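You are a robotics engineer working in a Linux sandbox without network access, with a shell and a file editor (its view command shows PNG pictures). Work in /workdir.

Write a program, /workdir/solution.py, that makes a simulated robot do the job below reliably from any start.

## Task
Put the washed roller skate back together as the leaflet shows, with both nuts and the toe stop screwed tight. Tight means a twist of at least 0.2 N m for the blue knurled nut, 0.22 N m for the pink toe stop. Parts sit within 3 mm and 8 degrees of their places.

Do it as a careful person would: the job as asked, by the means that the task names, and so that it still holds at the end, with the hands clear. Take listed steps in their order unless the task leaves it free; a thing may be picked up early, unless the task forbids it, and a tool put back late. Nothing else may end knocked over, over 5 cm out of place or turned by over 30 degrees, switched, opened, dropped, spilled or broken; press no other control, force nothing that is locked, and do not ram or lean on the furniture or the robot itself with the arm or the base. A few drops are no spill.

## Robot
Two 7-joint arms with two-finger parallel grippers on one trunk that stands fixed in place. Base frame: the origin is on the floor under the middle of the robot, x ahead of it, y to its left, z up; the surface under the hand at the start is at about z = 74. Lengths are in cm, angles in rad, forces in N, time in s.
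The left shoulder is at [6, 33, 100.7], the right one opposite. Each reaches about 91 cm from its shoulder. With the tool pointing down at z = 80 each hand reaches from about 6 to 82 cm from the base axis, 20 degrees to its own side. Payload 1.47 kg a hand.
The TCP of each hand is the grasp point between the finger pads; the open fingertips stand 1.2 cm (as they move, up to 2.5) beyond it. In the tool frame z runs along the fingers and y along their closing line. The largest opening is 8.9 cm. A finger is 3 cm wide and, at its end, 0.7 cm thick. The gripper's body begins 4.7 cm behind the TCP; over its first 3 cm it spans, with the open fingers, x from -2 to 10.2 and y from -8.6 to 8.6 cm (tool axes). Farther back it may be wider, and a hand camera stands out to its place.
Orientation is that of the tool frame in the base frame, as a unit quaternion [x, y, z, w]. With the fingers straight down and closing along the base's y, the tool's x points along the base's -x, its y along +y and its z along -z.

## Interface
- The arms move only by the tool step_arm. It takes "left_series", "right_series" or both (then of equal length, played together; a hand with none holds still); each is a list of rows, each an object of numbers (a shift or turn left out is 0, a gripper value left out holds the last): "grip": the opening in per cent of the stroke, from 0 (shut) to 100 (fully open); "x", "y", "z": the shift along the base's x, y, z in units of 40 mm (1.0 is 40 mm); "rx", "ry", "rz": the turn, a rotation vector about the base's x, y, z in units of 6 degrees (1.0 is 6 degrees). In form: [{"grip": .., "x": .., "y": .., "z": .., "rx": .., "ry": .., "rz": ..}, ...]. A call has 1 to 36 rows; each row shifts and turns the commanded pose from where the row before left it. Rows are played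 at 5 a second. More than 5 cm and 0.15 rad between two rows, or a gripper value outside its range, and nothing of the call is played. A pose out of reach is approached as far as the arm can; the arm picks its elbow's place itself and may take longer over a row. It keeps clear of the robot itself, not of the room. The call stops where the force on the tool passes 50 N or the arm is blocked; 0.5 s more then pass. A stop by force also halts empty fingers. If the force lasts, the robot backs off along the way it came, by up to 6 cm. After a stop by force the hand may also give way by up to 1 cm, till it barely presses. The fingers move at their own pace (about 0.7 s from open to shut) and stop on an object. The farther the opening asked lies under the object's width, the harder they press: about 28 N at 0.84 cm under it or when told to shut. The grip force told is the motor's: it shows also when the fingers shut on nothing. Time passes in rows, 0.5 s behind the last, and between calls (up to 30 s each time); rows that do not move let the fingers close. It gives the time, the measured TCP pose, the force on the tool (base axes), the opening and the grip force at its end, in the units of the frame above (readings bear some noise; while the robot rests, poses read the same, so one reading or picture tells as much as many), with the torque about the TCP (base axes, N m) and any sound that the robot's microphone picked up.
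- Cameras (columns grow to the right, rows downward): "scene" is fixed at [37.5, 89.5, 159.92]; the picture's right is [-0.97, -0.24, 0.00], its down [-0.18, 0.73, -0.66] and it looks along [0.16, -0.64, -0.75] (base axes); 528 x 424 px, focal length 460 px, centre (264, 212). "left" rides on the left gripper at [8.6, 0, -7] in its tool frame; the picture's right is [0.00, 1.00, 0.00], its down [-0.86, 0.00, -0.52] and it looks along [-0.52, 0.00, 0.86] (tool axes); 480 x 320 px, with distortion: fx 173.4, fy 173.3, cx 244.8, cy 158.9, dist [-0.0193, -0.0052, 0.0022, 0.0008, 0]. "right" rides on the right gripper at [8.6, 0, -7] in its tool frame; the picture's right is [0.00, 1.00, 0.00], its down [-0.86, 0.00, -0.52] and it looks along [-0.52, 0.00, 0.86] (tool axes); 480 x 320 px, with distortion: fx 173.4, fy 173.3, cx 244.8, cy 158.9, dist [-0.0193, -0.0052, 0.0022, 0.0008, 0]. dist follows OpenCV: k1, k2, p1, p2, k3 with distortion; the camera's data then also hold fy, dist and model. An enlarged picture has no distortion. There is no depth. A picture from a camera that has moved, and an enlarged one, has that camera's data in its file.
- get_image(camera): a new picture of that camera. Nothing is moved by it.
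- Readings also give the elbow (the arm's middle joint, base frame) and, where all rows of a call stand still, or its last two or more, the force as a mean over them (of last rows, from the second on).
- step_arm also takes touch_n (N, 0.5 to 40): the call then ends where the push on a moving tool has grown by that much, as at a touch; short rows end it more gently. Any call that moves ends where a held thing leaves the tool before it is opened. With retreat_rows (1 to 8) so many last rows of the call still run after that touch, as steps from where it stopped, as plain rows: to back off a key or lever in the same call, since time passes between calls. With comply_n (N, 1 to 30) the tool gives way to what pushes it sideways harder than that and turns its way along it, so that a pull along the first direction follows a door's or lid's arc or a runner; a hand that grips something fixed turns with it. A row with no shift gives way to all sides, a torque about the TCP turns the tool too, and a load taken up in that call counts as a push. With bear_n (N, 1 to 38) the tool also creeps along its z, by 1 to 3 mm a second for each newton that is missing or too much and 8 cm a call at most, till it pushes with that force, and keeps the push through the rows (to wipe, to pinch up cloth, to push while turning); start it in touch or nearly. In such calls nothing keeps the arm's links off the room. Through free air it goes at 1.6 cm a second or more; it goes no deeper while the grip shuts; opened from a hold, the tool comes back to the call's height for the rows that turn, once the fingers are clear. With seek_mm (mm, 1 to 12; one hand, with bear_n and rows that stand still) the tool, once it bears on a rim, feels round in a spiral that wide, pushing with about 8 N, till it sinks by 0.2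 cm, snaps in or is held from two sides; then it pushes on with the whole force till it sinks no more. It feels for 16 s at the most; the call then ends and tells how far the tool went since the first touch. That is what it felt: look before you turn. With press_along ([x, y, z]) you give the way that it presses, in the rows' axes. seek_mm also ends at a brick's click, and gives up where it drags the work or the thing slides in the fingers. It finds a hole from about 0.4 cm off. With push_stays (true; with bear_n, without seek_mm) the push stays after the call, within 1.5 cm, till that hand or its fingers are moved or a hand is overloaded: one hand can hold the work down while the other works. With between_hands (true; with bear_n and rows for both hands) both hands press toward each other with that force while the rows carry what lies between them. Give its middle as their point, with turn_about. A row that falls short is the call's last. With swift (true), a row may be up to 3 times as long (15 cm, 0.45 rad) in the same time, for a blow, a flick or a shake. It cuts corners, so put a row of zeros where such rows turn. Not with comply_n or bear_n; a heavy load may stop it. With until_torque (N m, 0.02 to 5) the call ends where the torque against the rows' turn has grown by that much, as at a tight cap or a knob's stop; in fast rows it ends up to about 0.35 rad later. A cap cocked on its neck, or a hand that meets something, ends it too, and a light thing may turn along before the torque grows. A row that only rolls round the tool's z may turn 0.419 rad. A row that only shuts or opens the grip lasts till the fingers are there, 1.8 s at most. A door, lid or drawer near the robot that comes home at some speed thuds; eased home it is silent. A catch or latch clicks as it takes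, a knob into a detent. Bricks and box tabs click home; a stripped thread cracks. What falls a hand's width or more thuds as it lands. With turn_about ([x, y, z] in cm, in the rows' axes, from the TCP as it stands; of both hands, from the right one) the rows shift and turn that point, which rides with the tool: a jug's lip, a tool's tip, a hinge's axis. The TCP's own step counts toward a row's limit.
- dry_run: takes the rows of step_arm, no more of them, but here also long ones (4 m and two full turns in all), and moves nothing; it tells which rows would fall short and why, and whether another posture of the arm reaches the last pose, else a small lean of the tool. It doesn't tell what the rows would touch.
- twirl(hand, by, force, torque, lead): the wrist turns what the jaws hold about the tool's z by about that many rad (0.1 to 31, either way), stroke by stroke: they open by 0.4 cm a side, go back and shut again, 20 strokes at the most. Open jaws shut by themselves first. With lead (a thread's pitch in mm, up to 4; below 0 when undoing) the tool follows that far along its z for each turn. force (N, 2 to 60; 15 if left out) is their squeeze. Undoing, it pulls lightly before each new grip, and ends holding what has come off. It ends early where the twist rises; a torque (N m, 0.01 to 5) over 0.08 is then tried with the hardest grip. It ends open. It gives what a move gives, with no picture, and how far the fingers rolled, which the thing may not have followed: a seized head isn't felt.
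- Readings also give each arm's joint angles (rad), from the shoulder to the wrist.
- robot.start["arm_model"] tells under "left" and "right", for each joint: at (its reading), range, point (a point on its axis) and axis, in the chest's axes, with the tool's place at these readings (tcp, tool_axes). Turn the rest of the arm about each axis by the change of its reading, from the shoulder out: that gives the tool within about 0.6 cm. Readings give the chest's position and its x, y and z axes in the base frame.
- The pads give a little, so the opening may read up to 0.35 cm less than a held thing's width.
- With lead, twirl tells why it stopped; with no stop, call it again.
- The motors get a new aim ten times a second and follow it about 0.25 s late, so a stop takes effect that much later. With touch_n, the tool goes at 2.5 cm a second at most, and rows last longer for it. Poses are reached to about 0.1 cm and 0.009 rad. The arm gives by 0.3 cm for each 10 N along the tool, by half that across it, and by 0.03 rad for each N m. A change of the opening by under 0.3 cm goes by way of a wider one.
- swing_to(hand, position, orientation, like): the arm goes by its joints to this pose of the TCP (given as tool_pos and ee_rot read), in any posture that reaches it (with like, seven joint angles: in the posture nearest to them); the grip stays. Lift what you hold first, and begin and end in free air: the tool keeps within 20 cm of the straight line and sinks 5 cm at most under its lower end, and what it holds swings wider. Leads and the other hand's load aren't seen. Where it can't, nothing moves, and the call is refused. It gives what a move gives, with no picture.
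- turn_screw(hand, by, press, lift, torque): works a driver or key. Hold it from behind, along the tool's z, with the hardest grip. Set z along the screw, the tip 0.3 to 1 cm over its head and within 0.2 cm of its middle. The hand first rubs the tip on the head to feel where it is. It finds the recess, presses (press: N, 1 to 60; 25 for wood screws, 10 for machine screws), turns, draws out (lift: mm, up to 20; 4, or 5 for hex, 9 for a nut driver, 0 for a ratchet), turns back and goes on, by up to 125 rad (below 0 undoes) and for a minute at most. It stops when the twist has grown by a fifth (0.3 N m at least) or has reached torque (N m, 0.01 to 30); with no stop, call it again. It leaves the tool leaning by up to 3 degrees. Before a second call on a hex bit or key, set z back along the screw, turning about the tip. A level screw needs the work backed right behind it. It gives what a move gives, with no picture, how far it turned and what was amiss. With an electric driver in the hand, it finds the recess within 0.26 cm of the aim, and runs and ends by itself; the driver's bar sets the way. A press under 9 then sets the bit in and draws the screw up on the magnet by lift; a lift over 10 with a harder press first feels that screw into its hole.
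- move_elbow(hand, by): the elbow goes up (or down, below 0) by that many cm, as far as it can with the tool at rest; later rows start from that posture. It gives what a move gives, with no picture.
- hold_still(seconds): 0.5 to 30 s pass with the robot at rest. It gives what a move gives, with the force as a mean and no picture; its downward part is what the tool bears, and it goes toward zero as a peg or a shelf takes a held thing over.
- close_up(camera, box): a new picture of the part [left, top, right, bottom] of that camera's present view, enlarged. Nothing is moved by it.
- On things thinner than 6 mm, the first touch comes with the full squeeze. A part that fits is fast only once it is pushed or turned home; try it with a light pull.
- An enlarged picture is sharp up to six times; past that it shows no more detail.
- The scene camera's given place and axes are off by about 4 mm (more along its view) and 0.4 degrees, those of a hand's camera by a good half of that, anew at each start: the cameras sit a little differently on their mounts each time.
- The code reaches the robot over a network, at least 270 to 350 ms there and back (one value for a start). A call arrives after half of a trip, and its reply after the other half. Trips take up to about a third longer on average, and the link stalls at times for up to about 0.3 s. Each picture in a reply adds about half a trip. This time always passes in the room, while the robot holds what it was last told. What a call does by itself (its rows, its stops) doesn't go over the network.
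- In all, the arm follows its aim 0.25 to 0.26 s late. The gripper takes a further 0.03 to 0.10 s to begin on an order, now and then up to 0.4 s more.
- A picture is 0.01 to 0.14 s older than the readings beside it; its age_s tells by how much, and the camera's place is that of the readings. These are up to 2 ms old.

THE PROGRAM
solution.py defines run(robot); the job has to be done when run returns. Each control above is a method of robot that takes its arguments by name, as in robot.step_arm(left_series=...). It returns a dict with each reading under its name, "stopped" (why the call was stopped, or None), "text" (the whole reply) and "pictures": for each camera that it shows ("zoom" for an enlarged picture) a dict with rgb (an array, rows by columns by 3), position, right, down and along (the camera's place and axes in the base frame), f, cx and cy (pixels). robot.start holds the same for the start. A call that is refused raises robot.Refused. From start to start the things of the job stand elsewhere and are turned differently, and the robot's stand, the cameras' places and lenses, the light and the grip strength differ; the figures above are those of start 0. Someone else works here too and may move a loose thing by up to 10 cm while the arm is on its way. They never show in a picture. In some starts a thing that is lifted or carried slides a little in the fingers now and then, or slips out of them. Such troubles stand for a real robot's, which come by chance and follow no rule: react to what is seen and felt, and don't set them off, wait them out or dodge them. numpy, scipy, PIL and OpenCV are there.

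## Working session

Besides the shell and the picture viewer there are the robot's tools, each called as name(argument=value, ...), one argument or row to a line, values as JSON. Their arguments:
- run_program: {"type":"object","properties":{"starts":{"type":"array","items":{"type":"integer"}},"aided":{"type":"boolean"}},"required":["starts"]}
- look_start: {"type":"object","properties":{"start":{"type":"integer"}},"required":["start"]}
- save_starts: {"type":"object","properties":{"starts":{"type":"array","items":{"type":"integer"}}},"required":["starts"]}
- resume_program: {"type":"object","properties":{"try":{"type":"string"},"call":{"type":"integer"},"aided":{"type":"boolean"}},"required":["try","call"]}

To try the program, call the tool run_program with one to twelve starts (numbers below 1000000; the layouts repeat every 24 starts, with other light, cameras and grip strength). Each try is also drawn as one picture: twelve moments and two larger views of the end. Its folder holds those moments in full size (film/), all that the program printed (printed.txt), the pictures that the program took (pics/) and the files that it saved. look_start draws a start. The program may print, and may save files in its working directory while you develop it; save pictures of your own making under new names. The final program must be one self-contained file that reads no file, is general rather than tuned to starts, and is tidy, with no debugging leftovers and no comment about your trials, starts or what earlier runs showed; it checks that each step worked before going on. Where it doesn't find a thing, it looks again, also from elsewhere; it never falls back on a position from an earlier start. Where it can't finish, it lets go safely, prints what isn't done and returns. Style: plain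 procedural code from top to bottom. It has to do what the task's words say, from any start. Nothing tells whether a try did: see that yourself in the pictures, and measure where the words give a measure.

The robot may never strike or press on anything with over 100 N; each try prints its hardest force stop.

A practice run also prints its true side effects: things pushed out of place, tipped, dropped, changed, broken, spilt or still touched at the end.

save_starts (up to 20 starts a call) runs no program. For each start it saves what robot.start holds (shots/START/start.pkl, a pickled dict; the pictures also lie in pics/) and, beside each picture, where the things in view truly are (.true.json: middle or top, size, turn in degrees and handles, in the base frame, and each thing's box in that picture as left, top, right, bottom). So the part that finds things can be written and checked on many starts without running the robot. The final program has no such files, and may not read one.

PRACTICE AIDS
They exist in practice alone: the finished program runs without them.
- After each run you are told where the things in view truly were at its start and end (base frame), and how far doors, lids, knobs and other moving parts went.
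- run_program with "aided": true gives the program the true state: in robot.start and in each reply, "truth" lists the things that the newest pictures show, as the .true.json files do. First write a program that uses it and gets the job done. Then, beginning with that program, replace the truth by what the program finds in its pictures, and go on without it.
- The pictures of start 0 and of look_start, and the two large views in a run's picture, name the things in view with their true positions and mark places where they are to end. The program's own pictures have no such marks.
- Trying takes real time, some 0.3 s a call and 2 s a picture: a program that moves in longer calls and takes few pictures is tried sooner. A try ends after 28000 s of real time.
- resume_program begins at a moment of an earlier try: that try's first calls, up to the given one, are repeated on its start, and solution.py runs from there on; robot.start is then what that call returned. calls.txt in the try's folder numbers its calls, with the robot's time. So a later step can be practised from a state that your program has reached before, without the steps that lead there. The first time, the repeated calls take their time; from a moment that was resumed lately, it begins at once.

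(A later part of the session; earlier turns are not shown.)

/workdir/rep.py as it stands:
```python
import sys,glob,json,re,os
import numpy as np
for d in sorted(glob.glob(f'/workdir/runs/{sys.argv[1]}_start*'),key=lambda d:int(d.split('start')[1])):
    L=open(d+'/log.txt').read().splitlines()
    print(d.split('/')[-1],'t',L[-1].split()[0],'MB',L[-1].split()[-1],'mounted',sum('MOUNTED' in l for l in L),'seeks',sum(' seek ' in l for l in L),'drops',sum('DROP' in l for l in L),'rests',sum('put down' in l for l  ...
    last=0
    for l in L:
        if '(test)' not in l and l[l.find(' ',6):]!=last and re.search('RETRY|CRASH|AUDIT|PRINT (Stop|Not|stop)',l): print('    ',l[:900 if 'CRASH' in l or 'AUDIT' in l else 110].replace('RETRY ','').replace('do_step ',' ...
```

run_program(
  starts=[3,4,7,9,10,11,13,14],
  aided=true,
)

```text
start 3: the program ran to its end; ended at 1410 s after 690 calls; force stops 0; side effects: none; picture: runs/029_start3/film.png
truly, at the start (base frame, cm): brass washer middle [41.5, -3.2, 76.0], turned -86.0 degrees; brass washer middle [41.9, -9.4, 76.0], turned -86.0 degrees; brass washer middle [42.3, -15.6, 76.0], turned -86.0 degrees; brass washer middle [42.7, -21.8, 76.0], turned -86.0 degrees; brass washer middle [49.0, -2.7, 76.0], turned -86.0 degrees; pivot cup middle [74.6, 22.4, 74.9], turned -121.0 degrees; yellow barrel cushion middle [58.0, -25.4, 75.2], turned 175.0 degrees; red cone cushion middle [40.3, 22.2, 74.5], turned -178.0 degrees; wheeled truck middle [72.5, 27.2, 76.6], turned 95.0 degrees; pivot cup middle [79.2, 52.7, 74.9], turned 16.0 degrees; yellow barrel cushion middle [53.6, 6.8, 74.6], turned -128.0 degrees; red cone cushion middle [69.7, 17.8, 74.5], turned 177.0 degrees; wheeled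 truck middle [61.1, 39.1, 76.6], turned 78.0 degrees; blue knurled nut middle [64.9, 9.1, 74.9], turned 49.0 degrees; blue knurled nut middle [47.0, -11.6, 75.9], turned -76.0 degrees; pink toe stop middle [75.6, -9.6, 75.4], turned 44.0 degrees
truly, at the end (base frame, cm): brass washer middle [58.0, 19.7, 89.1], turned -52.0 degrees; brass washer middle [58.0, 29.9, 89.1], turned -47.0 degrees; brass washer middle [42.3, -15.6, 76.0], turned -86.0 degrees; brass washer middle [42.7, -21.8, 76.0], turned -86.0 degrees; brass washer middle [58.0, 12.2, 89.1], turned -55.0 degrees; yellow barrel cushion middle [58.0, -25.4, 75.2], turned 175.0 degrees; red cone cushion middle [40.3, 22.2, 74.5], turned -178.0 degrees; wheeled truck middle [72.5, 27.2, 76.6], turned 95.0 degrees; pivot cup middle [56.8, 36.4, 74.7], turned 28.0 degrees; yellow barrel cushion middle [53.6, 6.8, 74.6], turned -128.0 degrees; red cone cushion middle [69.7, 17.8, 74.5], turned 177.0 degrees; wheeled truck middle [61.1, 39.1, 76.6], turned 78.0 degrees; blue knurled nut middle [64.9, 9.1, 74.9], turned 49.0 degrees; blue knurled nut middle [47.0, -11.6, 75.9], turned -76.0 degrees; pink toe stop middle [58.0, 12.2, 90.7], turned 54.0 degrees

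start 4: the program ran to its end; ended at 2274 s after 857 calls; force stops 0; side effects: none; picture: runs/029_start4/film.png
truly, at the start (base frame, cm): brass washer middle [53.5, -23.7, 76.0], turned -90.0 degrees; brass washer middle [53.5, -29.9, 76.0], turned -90.0 degrees; brass washer middle [53.5, -36.1, 76.0], turned -90.0 degrees; brass washer middle [53.5, -42.3, 76.0], turned -90.0 degrees; brass washer middle [61.0, -23.7, 76.0], turned -90.0 degrees; pivot cup middle [45.1, 13.6, 74.9], turned 42.0 degrees; yellow barrel cushion middle [64.2, -40.2, 75.6], turned 90.0 degrees; red cone cushion middle [33.8, -46.1, 74.5], turned -50.0 degrees; wheeled truck middle [58.1, 38.6, 77.0], turned 101.0 degrees; pivot cup middle [47.2, 4.5, 74.9], turned 27.0 degrees; yellow barrel cushion middle [74.5, -9.6, 74.6], turned -112.0 degrees; red cone cushion middle [44.5, -22.6, 74.5], turned 77.0 degrees; wheeled truck middle [42.4, -7.4, 76.6], turned -2.0 degrees; blue knurled nut middle [85.2, -20.2, 74.9], turned 3.0 degrees; blue knurled nut middle [51.2, -15.4, 74.9], turned -10.0 degrees; pink toe stop middle [66.7, -26.6, 76.3], turned -15.0 degrees
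truly, at the end (base frame, cm): brass washer middle [58.0, -5.3, 89.1], turned -109.0 degrees; brass washer middle [58.0, 4.9, 89.1], turned -75.0 degrees; brass washer middle [58.0, 4.8, 92.5], turned -8.0 degrees; brass washer middle [58.0, -5.3, 92.5], turned 9.0 degrees; brass washer middle [58.0, -12.9, 89.1], turned -92.0 degrees; yellow barrel cushion middle [58.0, -5.3, 89.9], turned 121.0 degrees; red cone cushion middle [58.0, 4.9, 91.7], turned 65.0 degrees; wheeled truck middle [58.2, 6.7, 92.2], turned 87.0 degrees; yellow barrel cushion middle [58.0, 4.9, 89.9], turned -100.0 degrees; red cone cushion middle [58.0, -5.4, 91.7], turned -37.0 degrees; wheeled truck middle [57.9, -7.1, 92.2], turned -94.0 degrees; blue knurled nut middle [58.0, 4.9, 93.6], turned 153.0 degrees; blue knurled nut middle [58.0, -5.3, 93.6], turned 78.0 degrees; pink toe stop middle [58.0, -12.8, 90.7], turned -114.0 degrees

start 7: the program ran to its end; ended at 3533 s after 1643 calls; force stops 0; side effects: none; picture: runs/029_start7/film.png
truly, at the start (base frame, cm): brass washer middle [49.0, -11.3, 76.0], turned -96.0 degrees; brass washer middle [48.4, -17.4, 76.0], turned -96.0 degrees; brass washer middle [47.8, -23.6, 76.0], turned -96.0 degrees; brass washer middle [47.2, -29.8, 76.0], turned -96.0 degrees; brass washer middle [56.5, -12.0, 76.0], turned -96.0 degrees; pivot cup middle [77.4, -6.7, 74.9], turned -164.0 degrees; yellow barrel cushion middle [64.8, -31.8, 75.6], turned 14.0 degrees; red cone cushion middle [53.8, -43.8, 74.5], turned 136.0 degrees; wheeled truck middle [64.4, 48.6, 76.6], turned -128.0 degrees; yellow barrel cushion middle [81.0, -26.4, 74.6], turned -83.0 degrees; red cone cushion middle [76.0, -1.7, 74.5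], turned -59.0 degrees; wheeled truck middle [76.4, 11.1, 76.6], turned -163.0 degrees; blue knurled nut middle [54.6, -32.8, 75.9], turned -100.0 degrees; blue knurled nut middle [42.2, -16.1, 75.2], turned 90.0 degrees; pink toe stop middle [75.8, -22.2, 75.4], turned 90.0 degrees; parts board middle [55.6, -21.2, 75.1], turned -96.0 degrees
truly, at the end (base frame, cm): brass washer middle [63.0, -7.8, 89.1], turned -135.0 degrees; brass washer middle [63.0, 9.9, 89.1], turned -65.0 degrees; brass washer middle [63.0, -0.3, 89.1], turned -51.0 degrees; brass washer middle [58.7, -1.0, 87.7], turned -88.0 degrees; brass washer middle [63.0, 9.9, 92.5], turned -95.0 degrees; yellow barrel cushion middle [63.0, -0.3, 89.9], turned 29.0 degrees; red cone cushion middle [63.0, 9.9, 91.7], turned -90.0 degrees; wheeled truck middle [63.1, -2.2, 92.2], turned -89.0 degrees; yellow barrel cushion middle [63.0, 9.9, 89.9], turned -52.0 degrees; wheeled truck middle [63.0, 11.8, 92.2], turned 91.0 degrees; blue knurled nut middle [54.6, -32.8, 75.9], turned -100.0 degrees; blue knurled nut middle [42.2, -16.2, 75.2], turned 91.0 degrees; pink toe stop middle [63.0, -7.8, 90.7], turned 84.0 degrees

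start 9: the program ran to its end; ended at 2295 s after 902 calls; force stops 0; side effects: none; picture: runs/029_start9/film.png
truly, at the start (base frame, cm): brass washer middle [53.5, -8.7, 76.0], turned -90.0 degrees; brass washer middle [53.5, -14.9, 76.0], turned -90.0 degrees; brass washer middle [53.5, -21.1, 76.0], turned -90.0 degrees; brass washer middle [53.5, -27.3, 76.0], turned -90.0 degrees; brass washer middle [61.0, -8.7, 76.0], turned -90.0 degrees; pivot cup middle [49.3, 8.8, 74.9], turned 35.0 degrees; yellow barrel cushion middle [41.1, 17.4, 74.6], turned 167.0 degrees; red cone cushion middle [43.5, -4.9, 74.5], turned -119.0 degrees; wheeled truck middle [68.4, 24.8, 76.8], turned -59.0 degrees; yellow barrel cushion middle [33.6, -8.9, 74.6], turned 55.0 degrees; red cone cushion middle [48.3, 1.2, 74.5], turned -77.0 degrees; wheeled truck middle [55.9, 40.4, 77.6], turned -62.0 degrees; blue knurled nut middle [60.3, -0.5, 74.9], turned -144.0 degrees; blue knurled nut middle [67.6, -34.7, 74.9], turned 15.0 degrees; pink toe stop middle [67.6, 1.2, 75.4], turned -56.0 degrees; truck rest middle [51.5, 45.3, 75.6], turned -83.0 degrees
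truly, at the end (base frame, cm): brass washer middle [57.9, 19.9, 89.1], turned -59.0 degrees; brass washer middle [58.0, 9.7, 89.1], turned -59.0 degrees; brass washer middle [58.0, 9.7, 92.5], turned -138.0 degrees; brass washer middle [58.1, 19.9, 92.5], turned 38.0 degrees; brass washer middle [58.1, 2.2, 89.1], turned -75.0 degrees; pivot cup middle [58.1, 23.5, 89.1], turned 161.0 degrees; yellow barrel cushion middle [58.0, 19.9, 89.9], turned -180.0 degrees; red cone cushion middle [58.0, 9.6, 91.7], turned -168.0 degrees; wheeled truck middle [58.1, 21.7, 92.2], turned 86.0 degrees; yellow barrel cushion middle [58.0, 9.7, 89.9], turned 97.0 degrees; red cone cushion middle [58.0, 19.9, 91.7], turned -41.0 degrees; wheeled truck middle [57.9, 7.9, 92.2], turned -94.0 degrees; blue knurled nut middle [58.0, 19.9, 93.6], turned 24.0 degrees; blue knurled nut middle [58.0, 9.7, 93.6], turned 30.0 degrees; pink toe stop middle [58.0, 2.2, 90.7], turned 37.0 degrees

start 10: the program ran to its end; ended at 1936 s after 799 calls; force stops 0; side effects: none; picture: runs/029_start10/film.png
truly, at the start (base frame, cm): brass washer middle [52.2, -19.8, 76.0], turned -111.0 degrees; brass washer middle [50.0, -25.6, 76.0], turned -111.0 degrees; brass washer middle [47.7, -31.3, 76.0], turned -111.0 degrees; brass washer middle [45.5, -37.1, 76.0], turned -111.0 degrees; brass washer middle [59.2, -22.5, 76.0], turned -111.0 degrees; pivot cup middle [72.3, -12.5, 74.9], turned 24.0 degrees; yellow barrel cushion middle [85.0, -29.2, 74.6], turned -41.0 degrees; red cone cushion middle [77.2, -46.8, 74.5], turned 156.0 degrees; wheeled truck middle [44.9, 29.6, 77.0], turned 140.0 degrees; pivot cup middle [67.3, 40.0, 74.9], turned 180.0 degrees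; yellow barrel cushion middle [66.7, -8.3, 74.6], turned 9.0 degrees; red cone cushion middle [79.1, -19.5, 74.5], turned -40.0 degrees; wheeled truck middle [42.3, 0.1, 76.6], turned 29.0 degrees; blue knurled nut middle [84.9, -17.8, 74.9], turned 39.0 degrees; blue knurled nut middle [59.2, -45.5, 75.9], turned -105.0 degrees; pink toe stop middle [44.2, -20.1, 75.7], turned 71.0 degrees
truly, at the end (base frame, cm): brass washer middle [58.0, -7.9, 89.1], turned -116.0 degrees; brass washer middle [58.0, 9.9, 89.1], turned -112.0 degrees; brass washer middle [57.9, 9.9, 92.5], turned -21.0 degrees; brass washer middle [57.9, -0.3, 92.5], turned -25.0 degrees; brass washer middle [57.9, -0.3, 89.1], turned -112.0 degrees; pivot cup middle [57.9, -3.9, 89.1], turned 90.0 degrees; red cone cushion middle [58.0, 9.9, 91.7], turned -102.0 degrees; wheeled truck middle [57.8, -2.1, 92.2], turned -93.0 degrees; pivot cup middle [58.1, 13.5, 89.1], turned 60.0 degrees; yellow barrel cushion middle [58.0, -0.4, 89.9], turned 51.0 degrees; red cone cushion middle [58.1, -0.3, 91.7], turned 29.0 degrees; wheeled truck middle [58.2, 11.7, 92.2], turned 87.0 degrees; blue knurled nut middle [58.0, 9.9, 93.6], turned 70.0 degrees; blue knurled nut middle [58.0, -0.3, 93.6], turned 97.0 degrees; pink toe stop middle [58.0, -7.8, 90.7], turned 159.0 degrees

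start 11: the program ran to its end; ended at 2372 s after 1154 calls; force stops 0; side effects: skate cone1 on the floor; picture: runs/029_start11/film.png
truly, at the start (base frame, cm): brass washer middle [53.5, -8.7, 76.0], turned -90.0 degrees; brass washer middle [53.5, -14.9, 76.0], turned -90.0 degrees; brass washer middle [53.5, -21.1, 76.0], turned -90.0 degrees; brass washer middle [53.5, -27.3, 76.0], turned -90.0 degrees; brass washer middle [61.0, -8.7, 76.0], turned -90.0 degrees; pivot cup middle [44.3, 9.8, 74.9], turned 97.0 degrees; yellow barrel cushion middle [66.1, -33.0, 74.6], turned -34.0 degrees; red cone cushion middle [66.7, 0.9, 74.5], turned -30.0 degrees; wheeled truck middle [38.4, 19.1, 76.6], turned 111.0 degrees; yellow barrel cushion middle [72.3, 9.4, 74.6], turned -134.0 degrees; red cone cushion middle [52.3, 8.9, 75.2], turned 86.0 degrees; wheeled truck middle [47.2, 33.0, 76.8], turned 92.0 degrees; blue knurled nut middle [73.6, 26.0, 74.9], turned 69.0 degrees; blue knurled nut middle [82.4, -22.1, 74.9], turned -104.0 degrees; pink toe stop middle [72.4, -15.0, 76.3], turned -48.0 degrees
truly, at the end (base frame, cm): brass washer middle [58.0, 19.9, 89.1], turned -56.0 degrees; brass washer middle [58.0, 9.7, 89.1], turned 7.0 degrees; brass washer middle [53.5, -21.1, 76.0], turned -90.0 degrees; brass washer middle [53.5, -27.3, 76.0], turned -90.0 degrees; brass washer middle [57.9, 2.1, 89.1], turned -74.0 degrees; yellow barrel cushion middle [58.0, 9.8, 89.9], turned -64.0 degrees; red cone cushion middle [58.0, 9.8, 91.7], turned -75.0 degrees; wheeled truck middle [57.9, 8.0, 92.2], turned -91.0 degrees; pivot cup middle [58.0, 6.1, 89.0], turned -141.0 degrees; yellow barrel cushion middle [58.0, 20.0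, 89.9], turned -134.0 degrees; red cone cushion middle [14.2, -36.1, 0.5], turned -78.0 degrees; wheeled truck middle [58.1, 21.8, 92.2], turned 89.0 degrees; blue knurled nut middle [73.6, 26.0, 74.9], turned 69.0 degrees; blue knurled nut middle [82.4, -22.1, 74.9], turned -104.0 degrees; pink toe stop middle [58.0, 2.2, 90.7], turned -127.0 degrees

start 13: the program ran to its end; ended at 2789 s after 1202 calls; force stops 0; side effects: skate nut1 on the floor; picture: runs/029_start13/film.png
truly, at the start (base frame, cm): brass washer middle [54.6, -14.0, 76.0], turned -75.0 degrees; brass washer middle [56.3, -20.0, 76.0], turned -75.0 degrees; brass washer middle [57.9, -26.0, 76.0], turned -75.0 degrees; brass washer middle [59.6, -32.0, 76.0], turned -75.0 degrees; brass washer middle [61.8, -12.0, 76.0], turned -75.0 degrees; pivot cup middle [82.7, 40.7, 74.9], turned -15.0 degrees; yellow barrel cushion middle [47.6, -0.2, 74.6], turned -68.0 degrees; red cone cushion middle [53.8, -0.7, 74.5], turned 94.0 degrees; wheeled truck middle [58.2, 50.0, 77.0], turned -93.0 degrees; pivot cup middle [68.8, 7.8, 74.9], turned -125.0 degrees; yellow barrel cushion middle [33.2, -7.7, 74.6], turned 143.0 degrees; wheeled truck middle [35.8, 30.5, 76.6], turned -56.0 degrees; blue knurled nut middle [33.2, -19.9, 74.9], turned 127.0 degrees; blue knurled nut middle [66.5, -11.4, 75.9], turned -29.0 degrees; pink toe stop middle [60.0, -1.0, 75.4], turned -59.0 degrees; parts board middle [64.3, -21.0, 75.1], turned -75.0 degrees
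truly, at the end (base frame, cm): brass washer middle [58.0, 19.9, 89.1], turned -50.0 degrees; brass washer middle [58.1, 9.7, 89.1], turned -74.0 degrees; brass washer middle [58.0, 9.7, 92.5], turned 1.0 degrees; brass washer middle [57.9, 20.0, 92.5], turned -171.0 degrees; brass washer middle [58.1, 2.2, 89.1], turned -45.0 degrees; yellow barrel cushion middle [58.0, 19.9, 89.9], turned -49.0 degrees; red cone cushion middle [58.0, 9.7, 91.7], turned 51.0 degrees; wheeled truck middle [58.2, 21.8, 92.2], turned 88.0 degrees; yellow barrel cushion middle [57.9, 9.7, 89.9], turned -153.0 degrees; wheeled truck middle [57.9, 7.9, 92.2], turned -89.0 degrees; blue knurled nut middle [58.0, 19.9, 93.6], turned 134.0 degrees; blue knurled nut middle [41.2, 106.0, 1.2], turned -140.0 degrees; pink toe stop middle [58.0, 2.2, 90.7], turned 8.0 degrees

start 14: the program ran to its end; ended at 2764 s after 1061 calls; force stops 0; side effects: none; picture: runs/029_start14/film.png
truly, at the start (base frame, cm): brass washer middle [45.2, 9.4, 76.0], turned -115.0 degrees; brass washer middle [42.5, 3.8, 76.0], turned -115.0 degrees; brass washer middle [39.8, -1.8, 76.0], turned -115.0 degrees; brass washer middle [37.2, -7.4, 76.0], turned -115.0 degrees; brass washer middle [51.9, 6.2, 76.0], turned -115.0 degrees; pivot cup middle [72.9, 42.3, 74.9], turned 37.0 degrees; yellow barrel cushion middle [52.6, -27.6, 74.6], turned 88.0 degrees; red cone cushion middle [69.3, 5.7, 74.5], turned 34.0 degrees; wheeled truck middle [46.6, 53.9, 77.6], turned 156.0 degrees; pivot cup middle [75.9, 38.2, 74.9], turned 147.0 degrees; yellow barrel cushion middle [69.7, 12.1, 74.6], turned 94.0 degrees; red cone cushion middle [71.2, -1.6, 74.5], turned 47.0 degrees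; wheeled truck middle [39.8, 24.8, 76.6], turned 56.0 degrees; blue knurled nut middle [81.4, -20.6, 74.9], turned 159.0 degrees; blue knurled nut middle [37.6, 7.4, 75.2], turned 63.0 degrees; pink toe stop middle [63.9, -28.0, 75.4], turned -71.0 degrees
truly, at the end (base frame, cm): brass washer middle [58.0, 14.7, 89.1], turned -89.0 degrees; brass washer middle [58.0, 24.8, 89.1], turned -60.0 degrees; brass washer middle [58.0, 14.7, 92.5], turned -171.0 degrees; brass washer middle [58.0, 25.0, 92.5], turned -68.0 degrees; brass washer middle [58.0, 7.3, 89.1], turned -41.0 degrees; pivot cup middle [58.1, 28.5, 89.1], turned -119.0 degrees; yellow barrel cushion middle [58.0, 25.0, 89.9], turned 145.0 degrees; wheeled truck middle [58.1, 26.8, 92.2], turned 85.0 degrees; yellow barrel cushion middle [58.0, 14.7, 89.9], turned 33.0 degrees; red cone cushion middle [58.0, 14.7, 91.7], turned 129.0 degrees; wheeled truck middle [57.9, 12.8, 92.2], turned -95.0 degrees; blue knurled nut middle [58.0, 24.9, 93.6], turned 169.0 degrees; blue knurled nut middle [58.0, 14.7, 93.6], turned 89.0 degrees; pink toe stop middle [58.0, 7.2, 90.7], turned -49.0 degrees
```

```bash
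cd /workdir; python3 rep.py 029 | cut -c1-130
```

```text
029_start3 t 1409 MB 317 mounted 4 seeks 2 drops 3 rests 0 search 42 twirl ['25.29']
     1405 #306 no cup was found
     1405 #306 PRINT Stopped because no cup was found
     1405 #306 PRINT Not done: pivot cups, yellow cushions, trucks, red cushions, upper washers, nuts
029_start4 t 2273 MB 318 mounted 16 seeks 1 drops 6 rests 3 search 0 twirl ['25.53', '37.93', '38.54']
     1314 #221 the cone is not seen where it was
     1606 #266 the nut is not seen where it was
029_start7 t 3533 MB 315 mounted 13 seeks 0 drops 6 rests 2 search 123 twirl ['25.38']
     1035 #201 the truck is not between the fingers
     1747 #347 no hand can get at the washer
     3525 #695 PRINT Stopped because no hand can get at the washer
     3525 #695 PRINT Not done: upper washers, nuts
029_start9 t 2294 MB 315 mounted 16 seeks 2 drops 3 rests 4 search 0 twirl ['25.39', '38.17', '39.20']
     1076 #204 the arm fell short of its goal
     1258 #227 the arm stopped in row 7 (left hand): the held thing left the tool; the commanded pose
     1383 #238 the cone is not seen where it was
     1688 #282 the arm stopped in row 12 (left hand): the held thing left the tool; the commanded pos
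029_start10 t 1936 MB 317 mounted 16 seeks 9 drops 4 rests 1 search 0 twirl ['24.89', '38.68', '37.42']
029_start11 t 2371 MB 319 mounted 11 seeks 6 drops 4 rests 3 search 84 twirl ['25.31']
     2367 #481 no cone was found
     2367 #481 PRINT Stopped because no cone was found
     2367 #481 PRINT Not done: red cushions, upper washers, nuts
029_start13 t 2788 MB 316 mounted 15 seeks 6 drops 7 rests 8 search 29 twirl ['26.02', '38.17']
     602 #137 the stop is not seen where it was
     1383 #240 the truck is not seen where it was
     2783 #455 no nut was found
     2783 #455 PRINT Stopped because no nut was found
     2783 #455 PRINT Not done: nuts
029_start14 t 2763 MB 318 mounted 16 seeks 6 drops 6 rests 4 search 1 twirl ['25.29', '38.17', '38.29']
     351 #94 the washer is not between the fingers
     528 #120 the washer is not seen where it was
     838 #158 the cup is not seen where it was
     1048 #198 the truck is not seen where it was
     1388 #246 the arm fell short of its goal
     1619 #270 the cone is not seen where it was
     1742 #280 the arm fell short of its goal
```

```bash
cd /workdir && ls && wc -l src/*.py
```

```text
__pycache__
ba0.py
bench.pkl
brief.py
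build.sh
chaos_solution.py
dbg.py
dev.py
dev_solution.py
e1.py
ed.py
exp.py
final.py
fit0.py
fits0.pkl
fits1.pkl
forced_solution.py
hooks.py
lib.py
m1.py
m2.py
m3.py
m4.py
m5.py
mont.py
o0.txt
o1.txt
pics
rep.py
runs
safe_v1.py
shots
slips.py
solution.py
src
src_v1
src_v2
start0
t1.py
t10.py
t11.py
t12.py
t13.py
t14.py
t15.py
t16.py
t17.py
t18.py
t19.py
t2.py
t3.py
t4.py
t5.py
t6.py
t7.py
t8.py
t9.py
turns.py
turns2.py
v
  184 src/10_head.py
  306 src/20_arm.py
  219 src/30_vision.py
  203 src/40_survey.py
  404 src/50_parts.py
  236 src/60_plan.py
  326 src/70_act.py
  147 src/80_steps.py
   35 src/90_run.py
 2060 total
```

```bash
cd /workdir && cat src/10_head.py src/20_arm.py
```

```text
"""Puts the roller skate together in the leaflet's order.

Lengths are in cm and angles in rad. A pose is a 4 x 4 matrix in the base frame.
"""
from contextlib import suppress
from itertools import product
from types import SimpleNamespace

import cv2
import numpy as np
from numpy.linalg import inv, norm
from scipy.spatial.transform import Rotation

HANDS = ("left", "right")
EX, EY, EZ = np.eye(3)
TABLE_Z = 74.0
BOARD_Z = 75.0
PEG_Z = 75.8
STROKE = 8.9
WRIST = 24.7  # how far the wrist lies behind the TCP

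# Everything that is known about the present run; filled by begin().
world = SimpleNamespace()


class Trouble(Exception):
    """A step did not work as planned."""


class DeadEnd(Trouble):
    """A step cannot be done, however often it is tried."""


def note(*words):
    pass


# ---------------------------------------------------------------- geometry

def unit(v):
    return v / (norm(v, axis=-1, keepdims=True) + 1e-12)


def wrap(angle):
    return (angle + np.pi) % (2 * np.pi) - np.pi


def shift(x=0.0, y=0.0, z=0.0):
    pose = np.eye(4)
    pose[:3, 3] = x, y, z
    return pose


def spin(rotvec):
    pose = np.eye(4)
    pose[:3, :3] = cv2.Rodrigues(np.array(rotvec, float))[0]
    return pose


def rotvec_of(pose):
    return Rotation.from_matrix(pose[..., :3, :3]).as_rotvec()


def place(pose, points):
    """Points given in the frame of a pose (or of many), in the outer frame."""
    points = np.asarray(points, float)
    if pose.ndim == 2:
        return points @ pose[:3, :3].T + pose[:3, 3]
    return points @ pose[:, :3, :3].transpose(0, 2, 1) + pose[:, None, :3, 3]


def tipped(axis):
    """The least turn that takes the vertical to this axis."""
    hinge = np.cross(EZ, axis)
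    angle = np.arctan2(norm(hinge), axis[2])
    return spin(angle * (unit(hinge) if norm(hinge) > 1e-6 else EX))


def tilt_of(pose):
    return np.arccos(np.clip(pose[2, 2], -1, 1))


def heading(v):
    return np.arctan2(v[..., 1], v[..., 0])


def nudged(pose, step):
    """The pose shifted by step[:3] and turned about its origin by step[3:]."""
    out = spin(step[3:]) @ pose
    out[:3, 3] = pose[:3, 3] + step[:3]
    return out


def circle(count):
    angles = np.arange(count) * 2 * np.pi / count
    return np.stack([np.cos(angles), np.sin(angles), 0 * angles], 1)


FINGERS_DOWN = spin(np.pi * EX)
CAMERA_MOUNT = np.array([[0, -0.8558, -0.5173, 8.56],
                         [1, 0, 0, 0],
                         [0, -0.5173, 0.8558, -7.05],
                         [0, 0, 0, 1]])


# ---------------------------------------------------------------- shapes

def lathe(side, bore=(0.0, 0.0), pose=np.eye(4), smooth=False):
    """A round piece: (radius, z) of its side from the foot up, and its bore at both ends."""
    side = np.array(side, float)
    profile = np.vstack([[bore[0], side[0, 1]], side, [bore[1], side[-1, 1]]])
    sharp = np.r_[bore[0] > 0, [not smooth] * len(side), bore[1] > 0]
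    return SimpleNamespace(profile=profile, sharp=sharp, pose=pose, back=inv(pose),
                           radius=side[:, 0].max(), low=side[0, 1], high=side[-1, 1])


def bevelled(radius, low, high, bevel):
    return [(radius - bevel, low), (radius, low + bevel),
            (radius, high - bevel), (radius - bevel, high)]


def rounded(radius, low, high, lower, upper):
    arc = [(np.sin(a), np.cos(a)) for a in np.linspace(0, np.pi / 2, 5)]
    return ([(radius - lower * (1 - s), low + lower * (1 - c)) for s, c in arc]
            + [(radius - upper * (1 - c), high - upper * (1 - s)) for s, c in arc])


# The skate's origin lies between the kingpins, level with their seats; x points to the toe.
SEAT_Z = 88.9
KINGPIN_X, SOCKET_X, STUD_X = 5.1, 8.7, 12.6
KINGPIN_TOP, STUD_TOP = 4.98, 1.7

# A truck's origin is the middle of its axle (y); x points from the ring to the pivot pin.
RING_TOP = np.array([-2.32, 0, -1.46])
PIVOT_TIP = np.array([1.28, 0, -3.76])
WHEEL_Y, WHEEL_RADIUS = 5.33, 2.7

SHAPES = {
    "washer": [lathe(bevelled(1.28, -0.2, 0.2, 0.08), (0.52, 0.52), smooth=True)],
    "barrel": [lathe(bevelled(1.24, -0.6, 0.6, 0.11), (0.52, 0.52), smooth=True)],
    "cone": [lathe([(1.2, -0.55), (1.24, -0.45), (1.05, 0.55)], (0.52, 0.52))],
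    "cup": [lathe([(0.65, -0.95), (0.69, -0.85), (0.69, 0.95)], (0.0, 0.45))],
    "stop": [lathe([(1.22, -1.35), (1.76, -0.79), (1.86, 1.18), (1.8, 1.3), (1.68, 1.35)],
                   (0.43, 0.0), smooth=True)],
    "nut": [lathe(bevelled(1.24, -0.31, 0.9, 0.07), (0.0, 0.43), smooth=True),
            lathe([(0.76, -0.9), (0.76, -0.31)], (0.43, 0.0))],
    "truck": [lathe([(1.35, -0.6), (1.35, 0)], (0.59, 0.59), shift(*RING_TOP)),
              lathe(rounded(0.37, 0, 1.85, 0.25, 0.01), pose=shift(*PIVOT_TIP), smooth=True),
              lathe([(0.6, -3.7), (0.75, -1.5), (0.75, 1.5), (0.6, 3.7)],
                    pose=spin(np.pi / 2 * EX), smooth=True)]
    + [lathe(rounded(WHEEL_RADIUS, 3.87, 6.79, 0.3, 0.38),
             pose=spin(s * np.pi / 2 * EX), smooth=True) for s in (-1, 1)],
    "skate": [lathe([(0.45, 0), (0.45, 3.74), (0.39, 3.76), (0.39, KINGPIN_TOP - 0.14),
                     (0.29, KINGPIN_TOP)], pose=shift(x)) for x in (KINGPIN_X, -KINGPIN_X)]
    + [lathe([(0.39, 0), (0.39, STUD_TOP - 0.14), (0.29, STUD_TOP)], pose=shift(STUD_X))]
    + [lathe([(1.14, -0.9), (1.08, 0)], (0.0, 0.74), shift(x)) for x in (SOCKET_X, -SOCKET_X)]
    + [lathe([(1.48, -0.9), (1.24, -0.06)], pose=shift(x))
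       for x in (KINGPIN_X, -KINGPIN_X, STUD_X)],
}
SHAPES["wheels"] = SHAPES["truck"][3:]


def on_kingpins(z):
    return [shift(KINGPIN_X, 0, z), shift(-KINGPIN_X, 0, z)]


# The leaflet's steps: a name, the kind of part, and its places in the skate's frame.
STEPS = [("lower washers", "washer", [shift(STUD_X, 0, 0.2)] + on_kingpins(0.2)),
         ("toe stop", "stop", [shift(STUD_X, 0, 1.75)]),
         ("pivot cups", "cup", [shift(SOCKET_X, 0, 0.1), shift(-SOCKET_X, 0, 0.1)]),
         ("yellow cushions", "barrel", on_kingpins(1.0)),
         ("trucks", "truck", [spin(half * EZ) @ shift(KINGPIN_X, 0, 2.2) @ shift(*-RING_TOP)
                              for half in (0, np.pi)]),
         ("red cushions", "cone", on_kingpins(2.78)),
         ("upper washers", "washer", on_kingpins(3.56)),
         ("nuts", "nut", on_kingpins(4.68))]


def places_of(kind):
    return [goal for _, step_kind, goals in STEPS for goal in goals if step_kind == kind]


def open_places(goals):
    return [goal for goal in goals if not any(part.goal is goal for part in world.mounted)]
# ---------------------------------------------------------------- the arms' model

def arm_frames(hand, joints):
    """For rows of joint angles: the tool's poses, and a point and an axis of each joint."""
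    model = world.arm[hand]
    link = np.tile(world.chest, (len(joints), 1, 1))
    points, axes = [], []
    for k in range(7):
        point, axis = model["point"][k], unit(model["axis"][k])
        points.append(link[:, :3, :3] @ point + link[:, :3, 3])
        axes.append(link[:, :3, :3] @ axis)
        step = np.tile(np.eye(4), (len(joints), 1, 1))
        step[:, :3, :3] = Rotation.from_rotvec(
            np.outer(joints[:, k] - model["at"][k], axis)).as_matrix()
        step[:, :3, 3] = point - step[:, :3, :3] @ point
        link = link @ step
    tool = shift(*model["tcp"])
    tool[:3, :3] = model["tool_axes"].T
    return link @ tool, np.stack(points, 1), np.stack(axes, 1)


def shoulder(hand):
    return place(world.chest, world.arm[hand]["point"][0])


def mirror(hand):
    """The left arm's rolling joints count the other way round."""
    return -1.0 if hand == "left" else 1.0


def solve_arm(hand, tools, joints=None, rounds=25):
    """Joint angles for tool poses, and whether they reach them with some room to spare."""
    if joints is None:
        bearing = heading(tools[:, :3, 3] - WRIST * tools[:, :3, 2] - shoulder(hand))
        yaw = np.arctan2(tools[:, 1, 0] + tools[:, 0, 1], tools[:, 0, 0] - tools[:, 1, 1])
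        joints = np.tile([0.0, 0.5, 0.0, 1.6, 0.0, 1.04, 0.0], (len(tools), 1))
        joints[:, 0] = mirror(hand) * bearing
        joints[:, 6] = mirror(hand) * wrap(bearing - yaw)
    low, high = (world.arm[hand]["range"] + [0.15, -0.15]).T
    low[3] = 0.68
    for _ in range(rounds + 1):
        joints = np.clip(joints, low, high)
        now, points, axes = arm_frames(hand, joints)
        error = np.hstack([(tools[:, :3, 3] - now[:, :3, 3]) / 30,
                           rotvec_of(tools[:, :3, :3] @ now[:, :3, :3].transpose(0, 2, 1))])
        rates = np.concatenate([np.cross(axes, now[:, None, :3, 3] - points) / 30, axes], 2)
        gram = rates.transpose(0, 2, 1) @ rates + 1e-3 * np.eye(6)
        step = (rates @ np.linalg.solve(gram, error[..., None]))[..., 0]
        joints = joints + step / np.maximum(1, abs(step).max(1, keepdims=True) / 0.3)
    return joints, norm(error, axis=1) < 0.003


def fingertip(width):
    """How far the fingertips stand beyond the TCP at this opening."""
    return 2.5 - 0.0265 * max(0.0, width - 2) ** 2


def hand_balls(width):
    """Balls (x, y, z, radius) in the tool frame that fill the gripper and its camera."""
    tip, pad = fingertip(width), width / 2
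    balls = [(0, y, -7.2, 3.0) for y in (-3, 0, 3)] + [(0, y, -11, 4.6) for y in (-1, 1)]
    balls += [(0, 0, z, 4.6) for z in (-16, -21, -25)]
    balls += [(-4.5, 0, -9, 3.1), (-4.5, 0, -11, 3.1), (9.2, 0, -8.2, 2.6), (6.5, 0, -11.5, 2.0)]
    for s in (-1, 1):
        balls += [(x, s * (pad + y), tip, 0) for x in (-1.5, 1.5) for y in (0, 0.7)]
        balls += [(x, s * (pad + 0.35), tip - z, 0.35)
                  for x in (-1.2, -0.4, 0.4, 1.2) for z in (0.35, 1.0)]
        balls += [(x, s * (pad + 0.7), tip - z, 0.8) for x in (-0.75, 0.75) for z in (2.1, 3.4)]
        balls += [(0, s * (pad + 1.1), tip - 4.8, 1.4), (0, s * (pad + 2.9), -5.5, 1.9)]
    return np.array(balls, float)


def arm_balls(hand, joints):
    """The middles of balls that fill the forearm and the wrist, and their radius."""
    _, points, axes = arm_frames(hand, joints)
    wrist, forearm, across = points[:, 5], mirror(hand) * axes[:, 4], axes[:, 5]
    middles = [wrist - d * forearm for d in range(0, 33, 4)]
    middles += [wrist + d * across for d in (-5, 5)]
    middles += [(wrist + points[:, 6]) / 2 + d * across for d in (-2, 2)]
    return np.stack(middles, 1), 4.8


def block(pose, half, round_=False):
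    """An obstacle: a box, or a cylinder round z with half[0] as its radius."""
    return SimpleNamespace(pose=pose, back=inv(pose), half=np.array(half, float), round=round_)


def gaps(middles, radii, blocks):
    """For each row of balls, its least distance to the blocks and the table."""
    least = middles[..., 2] - TABLE_Z
    for item in blocks:
        near = norm(middles - item.pose[:3, 3], axis=-1) - norm(item.half) < least
        local = abs(place(item.back, middles[near]))
        if item.round:
            local[:, 0], local[:, 1] = np.hypot(local[:, 0], local[:, 1]), 0
        local -= item.half
        distance = norm(np.maximum(local, 0), axis=1) + np.minimum(local.max(1), 0)
        least[near] = np.minimum(least[near], distance)
    return (least - radii).min(-1)


def hand_gaps(tools, balls, blocks):
    return gaps(place(tools, balls[:, :3]), balls[:, 3], blocks)


# ---------------------------------------------------------------- moving

def call(name, **arguments):
    try:
        reply = getattr(world.robot, name)(**arguments)
    except world.robot.Refused as refusal:
        raise Trouble("%s was refused: %s" % (name, refusal)) from refusal
    world.reading.update(reply)
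    return reply


def read_tool(hand):
    pose = shift(*world.reading[hand + "_tool_pos"])
    pose[:3, :3] = Rotation.from_quat(world.reading[hand + "_ee_rot"]).as_matrix()
    return pose


def tool_of(hand):
    """The tool's pose, with the reading brought in line with the hand camera's finer one."""
    return shift(*world.bias[hand]) @ read_tool(hand)


def joints_of(hand):
    return np.array(world.reading[hand + "_joint angles"])


def width_of(hand):
    return world.reading[hand + "_gripper_width"]


def row(move=(0, 0, 0), turn=(0, 0, 0), width=None):
    values = np.r_[np.divide(move, 4), np.degrees(turn) / 6]
    out = dict(zip(("x", "y", "z", "rx", "ry", "rz"), values.tolist()))
    if width is not None:
        out["grip"] = float(np.clip(100 * width / STROKE, 0, 100))
    return out


def play(hand, rows, **options):
    """Plays rows; gives the reason if the arm stopped early."""
    for first in range(0, len(rows), 36):
        stopped = call("step_arm", **{hand + "_series": rows[first:first + 36]},
                       **options)["stopped"]
        if stopped:
            return stopped
    return None


def follow(hand, poses, **options):
    rows = [row(b[:3, 3] - a[:3, 3], rotvec_of(b @ inv(a))) for a, b in zip(poses, poses[1:])]
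    return play(hand, rows, **options)


def set_grip(hand, width):
    return play(hand, [row(width=width)])


def line(start, goal, step=3.5, swing=0.0, roll=0.0):
    """Poses from start to goal, a row apart; swing and roll say which way round to turn."""
    rest = rotvec_of(goal @ inv(spin(swing * EZ) @ start @ spin(roll * EZ)))
    move = goal[:3, 3] - start[:3, 3]
    count = max(1, int(np.ceil(norm(move) / step)))
    while True:
        poses = []
        for t in np.linspace(0, 1, count + 1):
            poses.append(spin(t * rest) @ spin(t * swing * EZ) @ start @ spin(t * roll * EZ))
            poses[-1][:3, 3] = start[:3, 3] + t * move
        poses = np.array(poses)
        largest = norm(rotvec_of(poses[1:] @ inv(poses[:-1])), axis=1).max()
        if largest < 0.145:
            return list(poses)
        count = int(count * largest / 0.14) + 1


def glide(hand, goal, step=3.5, **options):
    return follow(hand, line(tool_of(hand), goal, step), **options)


def overhead(hand, tool, height):
    """The pose lifted to this height, and drawn in as far as the arm's reach demands."""
    lifted = shift(z=max(0.0, height - tool[2, 3])) @ tool
    for _ in range(60):
        to_wrist = lifted[:3, 3] - WRIST * lifted[:3, 2] - shoulder(hand)
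        along = to_wrist @ lifted[:3, 2]
        if np.hypot(along, np.sqrt(to_wrist @ to_wrist - along ** 2) - 7.6) < 63.3:
            break
        lifted[:2, 3] -= 0.25 * unit(to_wrist[:2])
    return lifted


DODGES = (0.0, 2.0, 4.5)


def from_skate(point):
    """The level vector to a point from the skate's middle line."""
    along = np.clip(place(inv(world.skate), point)[0], -SOCKET_X, SOCKET_X)
    return (point - place(world.skate, along * EX)) * [1, 1, 0]


def ascent(point, rise, dodge):
    """The shift that lifts by rise from a point, and moves away from the skate by up to dodge."""
    aside = dodge * min(1.0, rise / 6) * unit(from_skate(point)) if dodge else 0.0
    return shift(*aside + rise * EZ)


def climb(hand, tool, height, dodge=0.0):
    """Poses that lead up from the tool's to this height."""
    poses, rise = [tool], height - tool[2, 3]
    for z in np.linspace(0, rise, 2 + int(rise / 3.2))[1:] if rise > 0 else ():
        poses += line(poses[-1], overhead(hand, ascent(tool[:3, 3], z, dodge) @ tool, 0))[1:]
    return poses


def foresee(hand, poses):
    """The joint angles that the arm will take along these poses, and whether it gets through."""
    joints, track, through = joints_of(hand)[None], [], True
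    for pose in poses:
        joints, reached = solve_arm(hand, pose[None], joints, 3)
        track.append(joints[0])
        through = through and (reached[0] or len(track) < 3)
    return np.array(track), through


def judge_route(hand, poses, balls, blocks):
    """A route with the room along each of its rows, its merit and the posture that it ends in."""
    track, through = foresee(hand, poses)
    middles = place(np.array(poses), balls[:, :3])
    middles = np.linspace(middles[:-1], middles[1:], 5, axis=1)
    room = np.minimum(gaps(middles, balls[:, 3], blocks),
                      gaps(*arm_balls(hand, track[1:]), blocks)[:, None])
    needed = 2.0
    for end in (0, -1):
        away = norm((middles - middles[end, end])[..., :2], axis=-1).max(-1)
        needed = np.minimum(needed, min(room[end, end], 1.0) + 0.6 * away)
    return SimpleNamespace(poses=poses, room=room.min(1), joints=track[-1],
                           merit=(room - needed).min() - (0 if through else 1.5),
                           clear=room.min() > min(0.1, room[0, 0], room[-1, -1]) - 0.1)


def best_route(hand, goal):
    """The way to a pose: straight if that is clear, and else over the skate."""
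    blocks, start = obstacles(), tool_of(hand)
    plain = solve_arm(hand, goal[None])[0][0]
    bearings = [heading(p[:3, 3] - WRIST * p[:3, 2] - shoulder(hand)) for p in (start, goal)]
    roll = mirror(hand) * (plain[6] - joints_of(hand)[6])
    balls = np.vstack([hand_balls(width_of(hand)), world.load[hand]])
    hanging = max((balls[:, 3] - balls[:, :3] @ pose[2, :3]).max() for pose in (start, goal))
    legs = [[[pose]] + [climb(hand, pose, SEAT_Z + 8.6 + hanging, dodge)
                        for dodge in (DODGES if world.skate_for and pose[2, 3] < SEAT_Z else (0,))]
            for pose in (start, goal)]
    routes = []
    for up, down in product(*legs):
        across = line(up[-1], down[-1], 3.5, bearings[1] - bearings[0], roll)
        poses = up[len(up) == 1:] + across + down[len(down) == 1:][::-1]
        routes.append(judge_route(hand, poses, balls, blocks))
        if routes[-1].merit > -0.1:
            break
    route = max(routes, key=lambda route: route.merit + 10 * route.clear)
    route.winding = abs(route.joints[2] - plain[2])
    return route


def drive(hand, route):
    """Follows a route, slowly where it is narrow."""
    if not route.clear:
        raise Trouble("the arm has no clear way")
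    poses = route.poses[:1]
    for pose, room in zip(route.poses[1:], route.room):
        poses += line(poses[-1], pose, 1.8)[1:] if room < 1.8 else [pose]
    stopped = follow(hand, poses)
    if stopped:
        raise Trouble("the arm " + stopped)


def unwind(hand):
    """Takes the arm back to its plain posture, with the elbow up and the tool where it is."""
    tool = read_tool(hand)
    plain, reached = solve_arm(hand, tool[None])
    if reached[0]:
        with suppress(Trouble):
            call("swing_to", hand=hand, position=tool[:3, 3].tolist(), like=plain[0].tolist(),
                 orientation=Rotation.from_matrix(tool[:3, :3]).as_quat().tolist())
    note("unwind", hand, reached[0], joints_of(hand) - plain[0])


def travel(hand, goal, width=None):
    """Moves the tool through free air, and gives the fingers this opening."""
    if width is not None and width < width_of(hand) - 0.2:
        set_grip(hand, width)
    route = best_route(hand, goal)
    if route.winding > (1.0 if len(world.load[hand]) else 0.4):
        drive(hand, best_route(hand, overhead(hand, goal, SEAT_Z + 17)))
        unwind(hand)
        route = best_route(hand, goal)
    note("route", hand, len(route.poses), route.merit, route.room.min(), route.winding) if route.merit < -0.1 else 0
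    drive(hand, route)
    miss = inv(goal) @ tool_of(hand)
    if norm(miss[:3, 3]) > 0.9 or norm(rotvec_of(miss)) > 0.08:
        raise Trouble("the arm fell short of its goal")
    if width is not None and width > width_of(hand) + 0.2:
        set_grip(hand, width)
```

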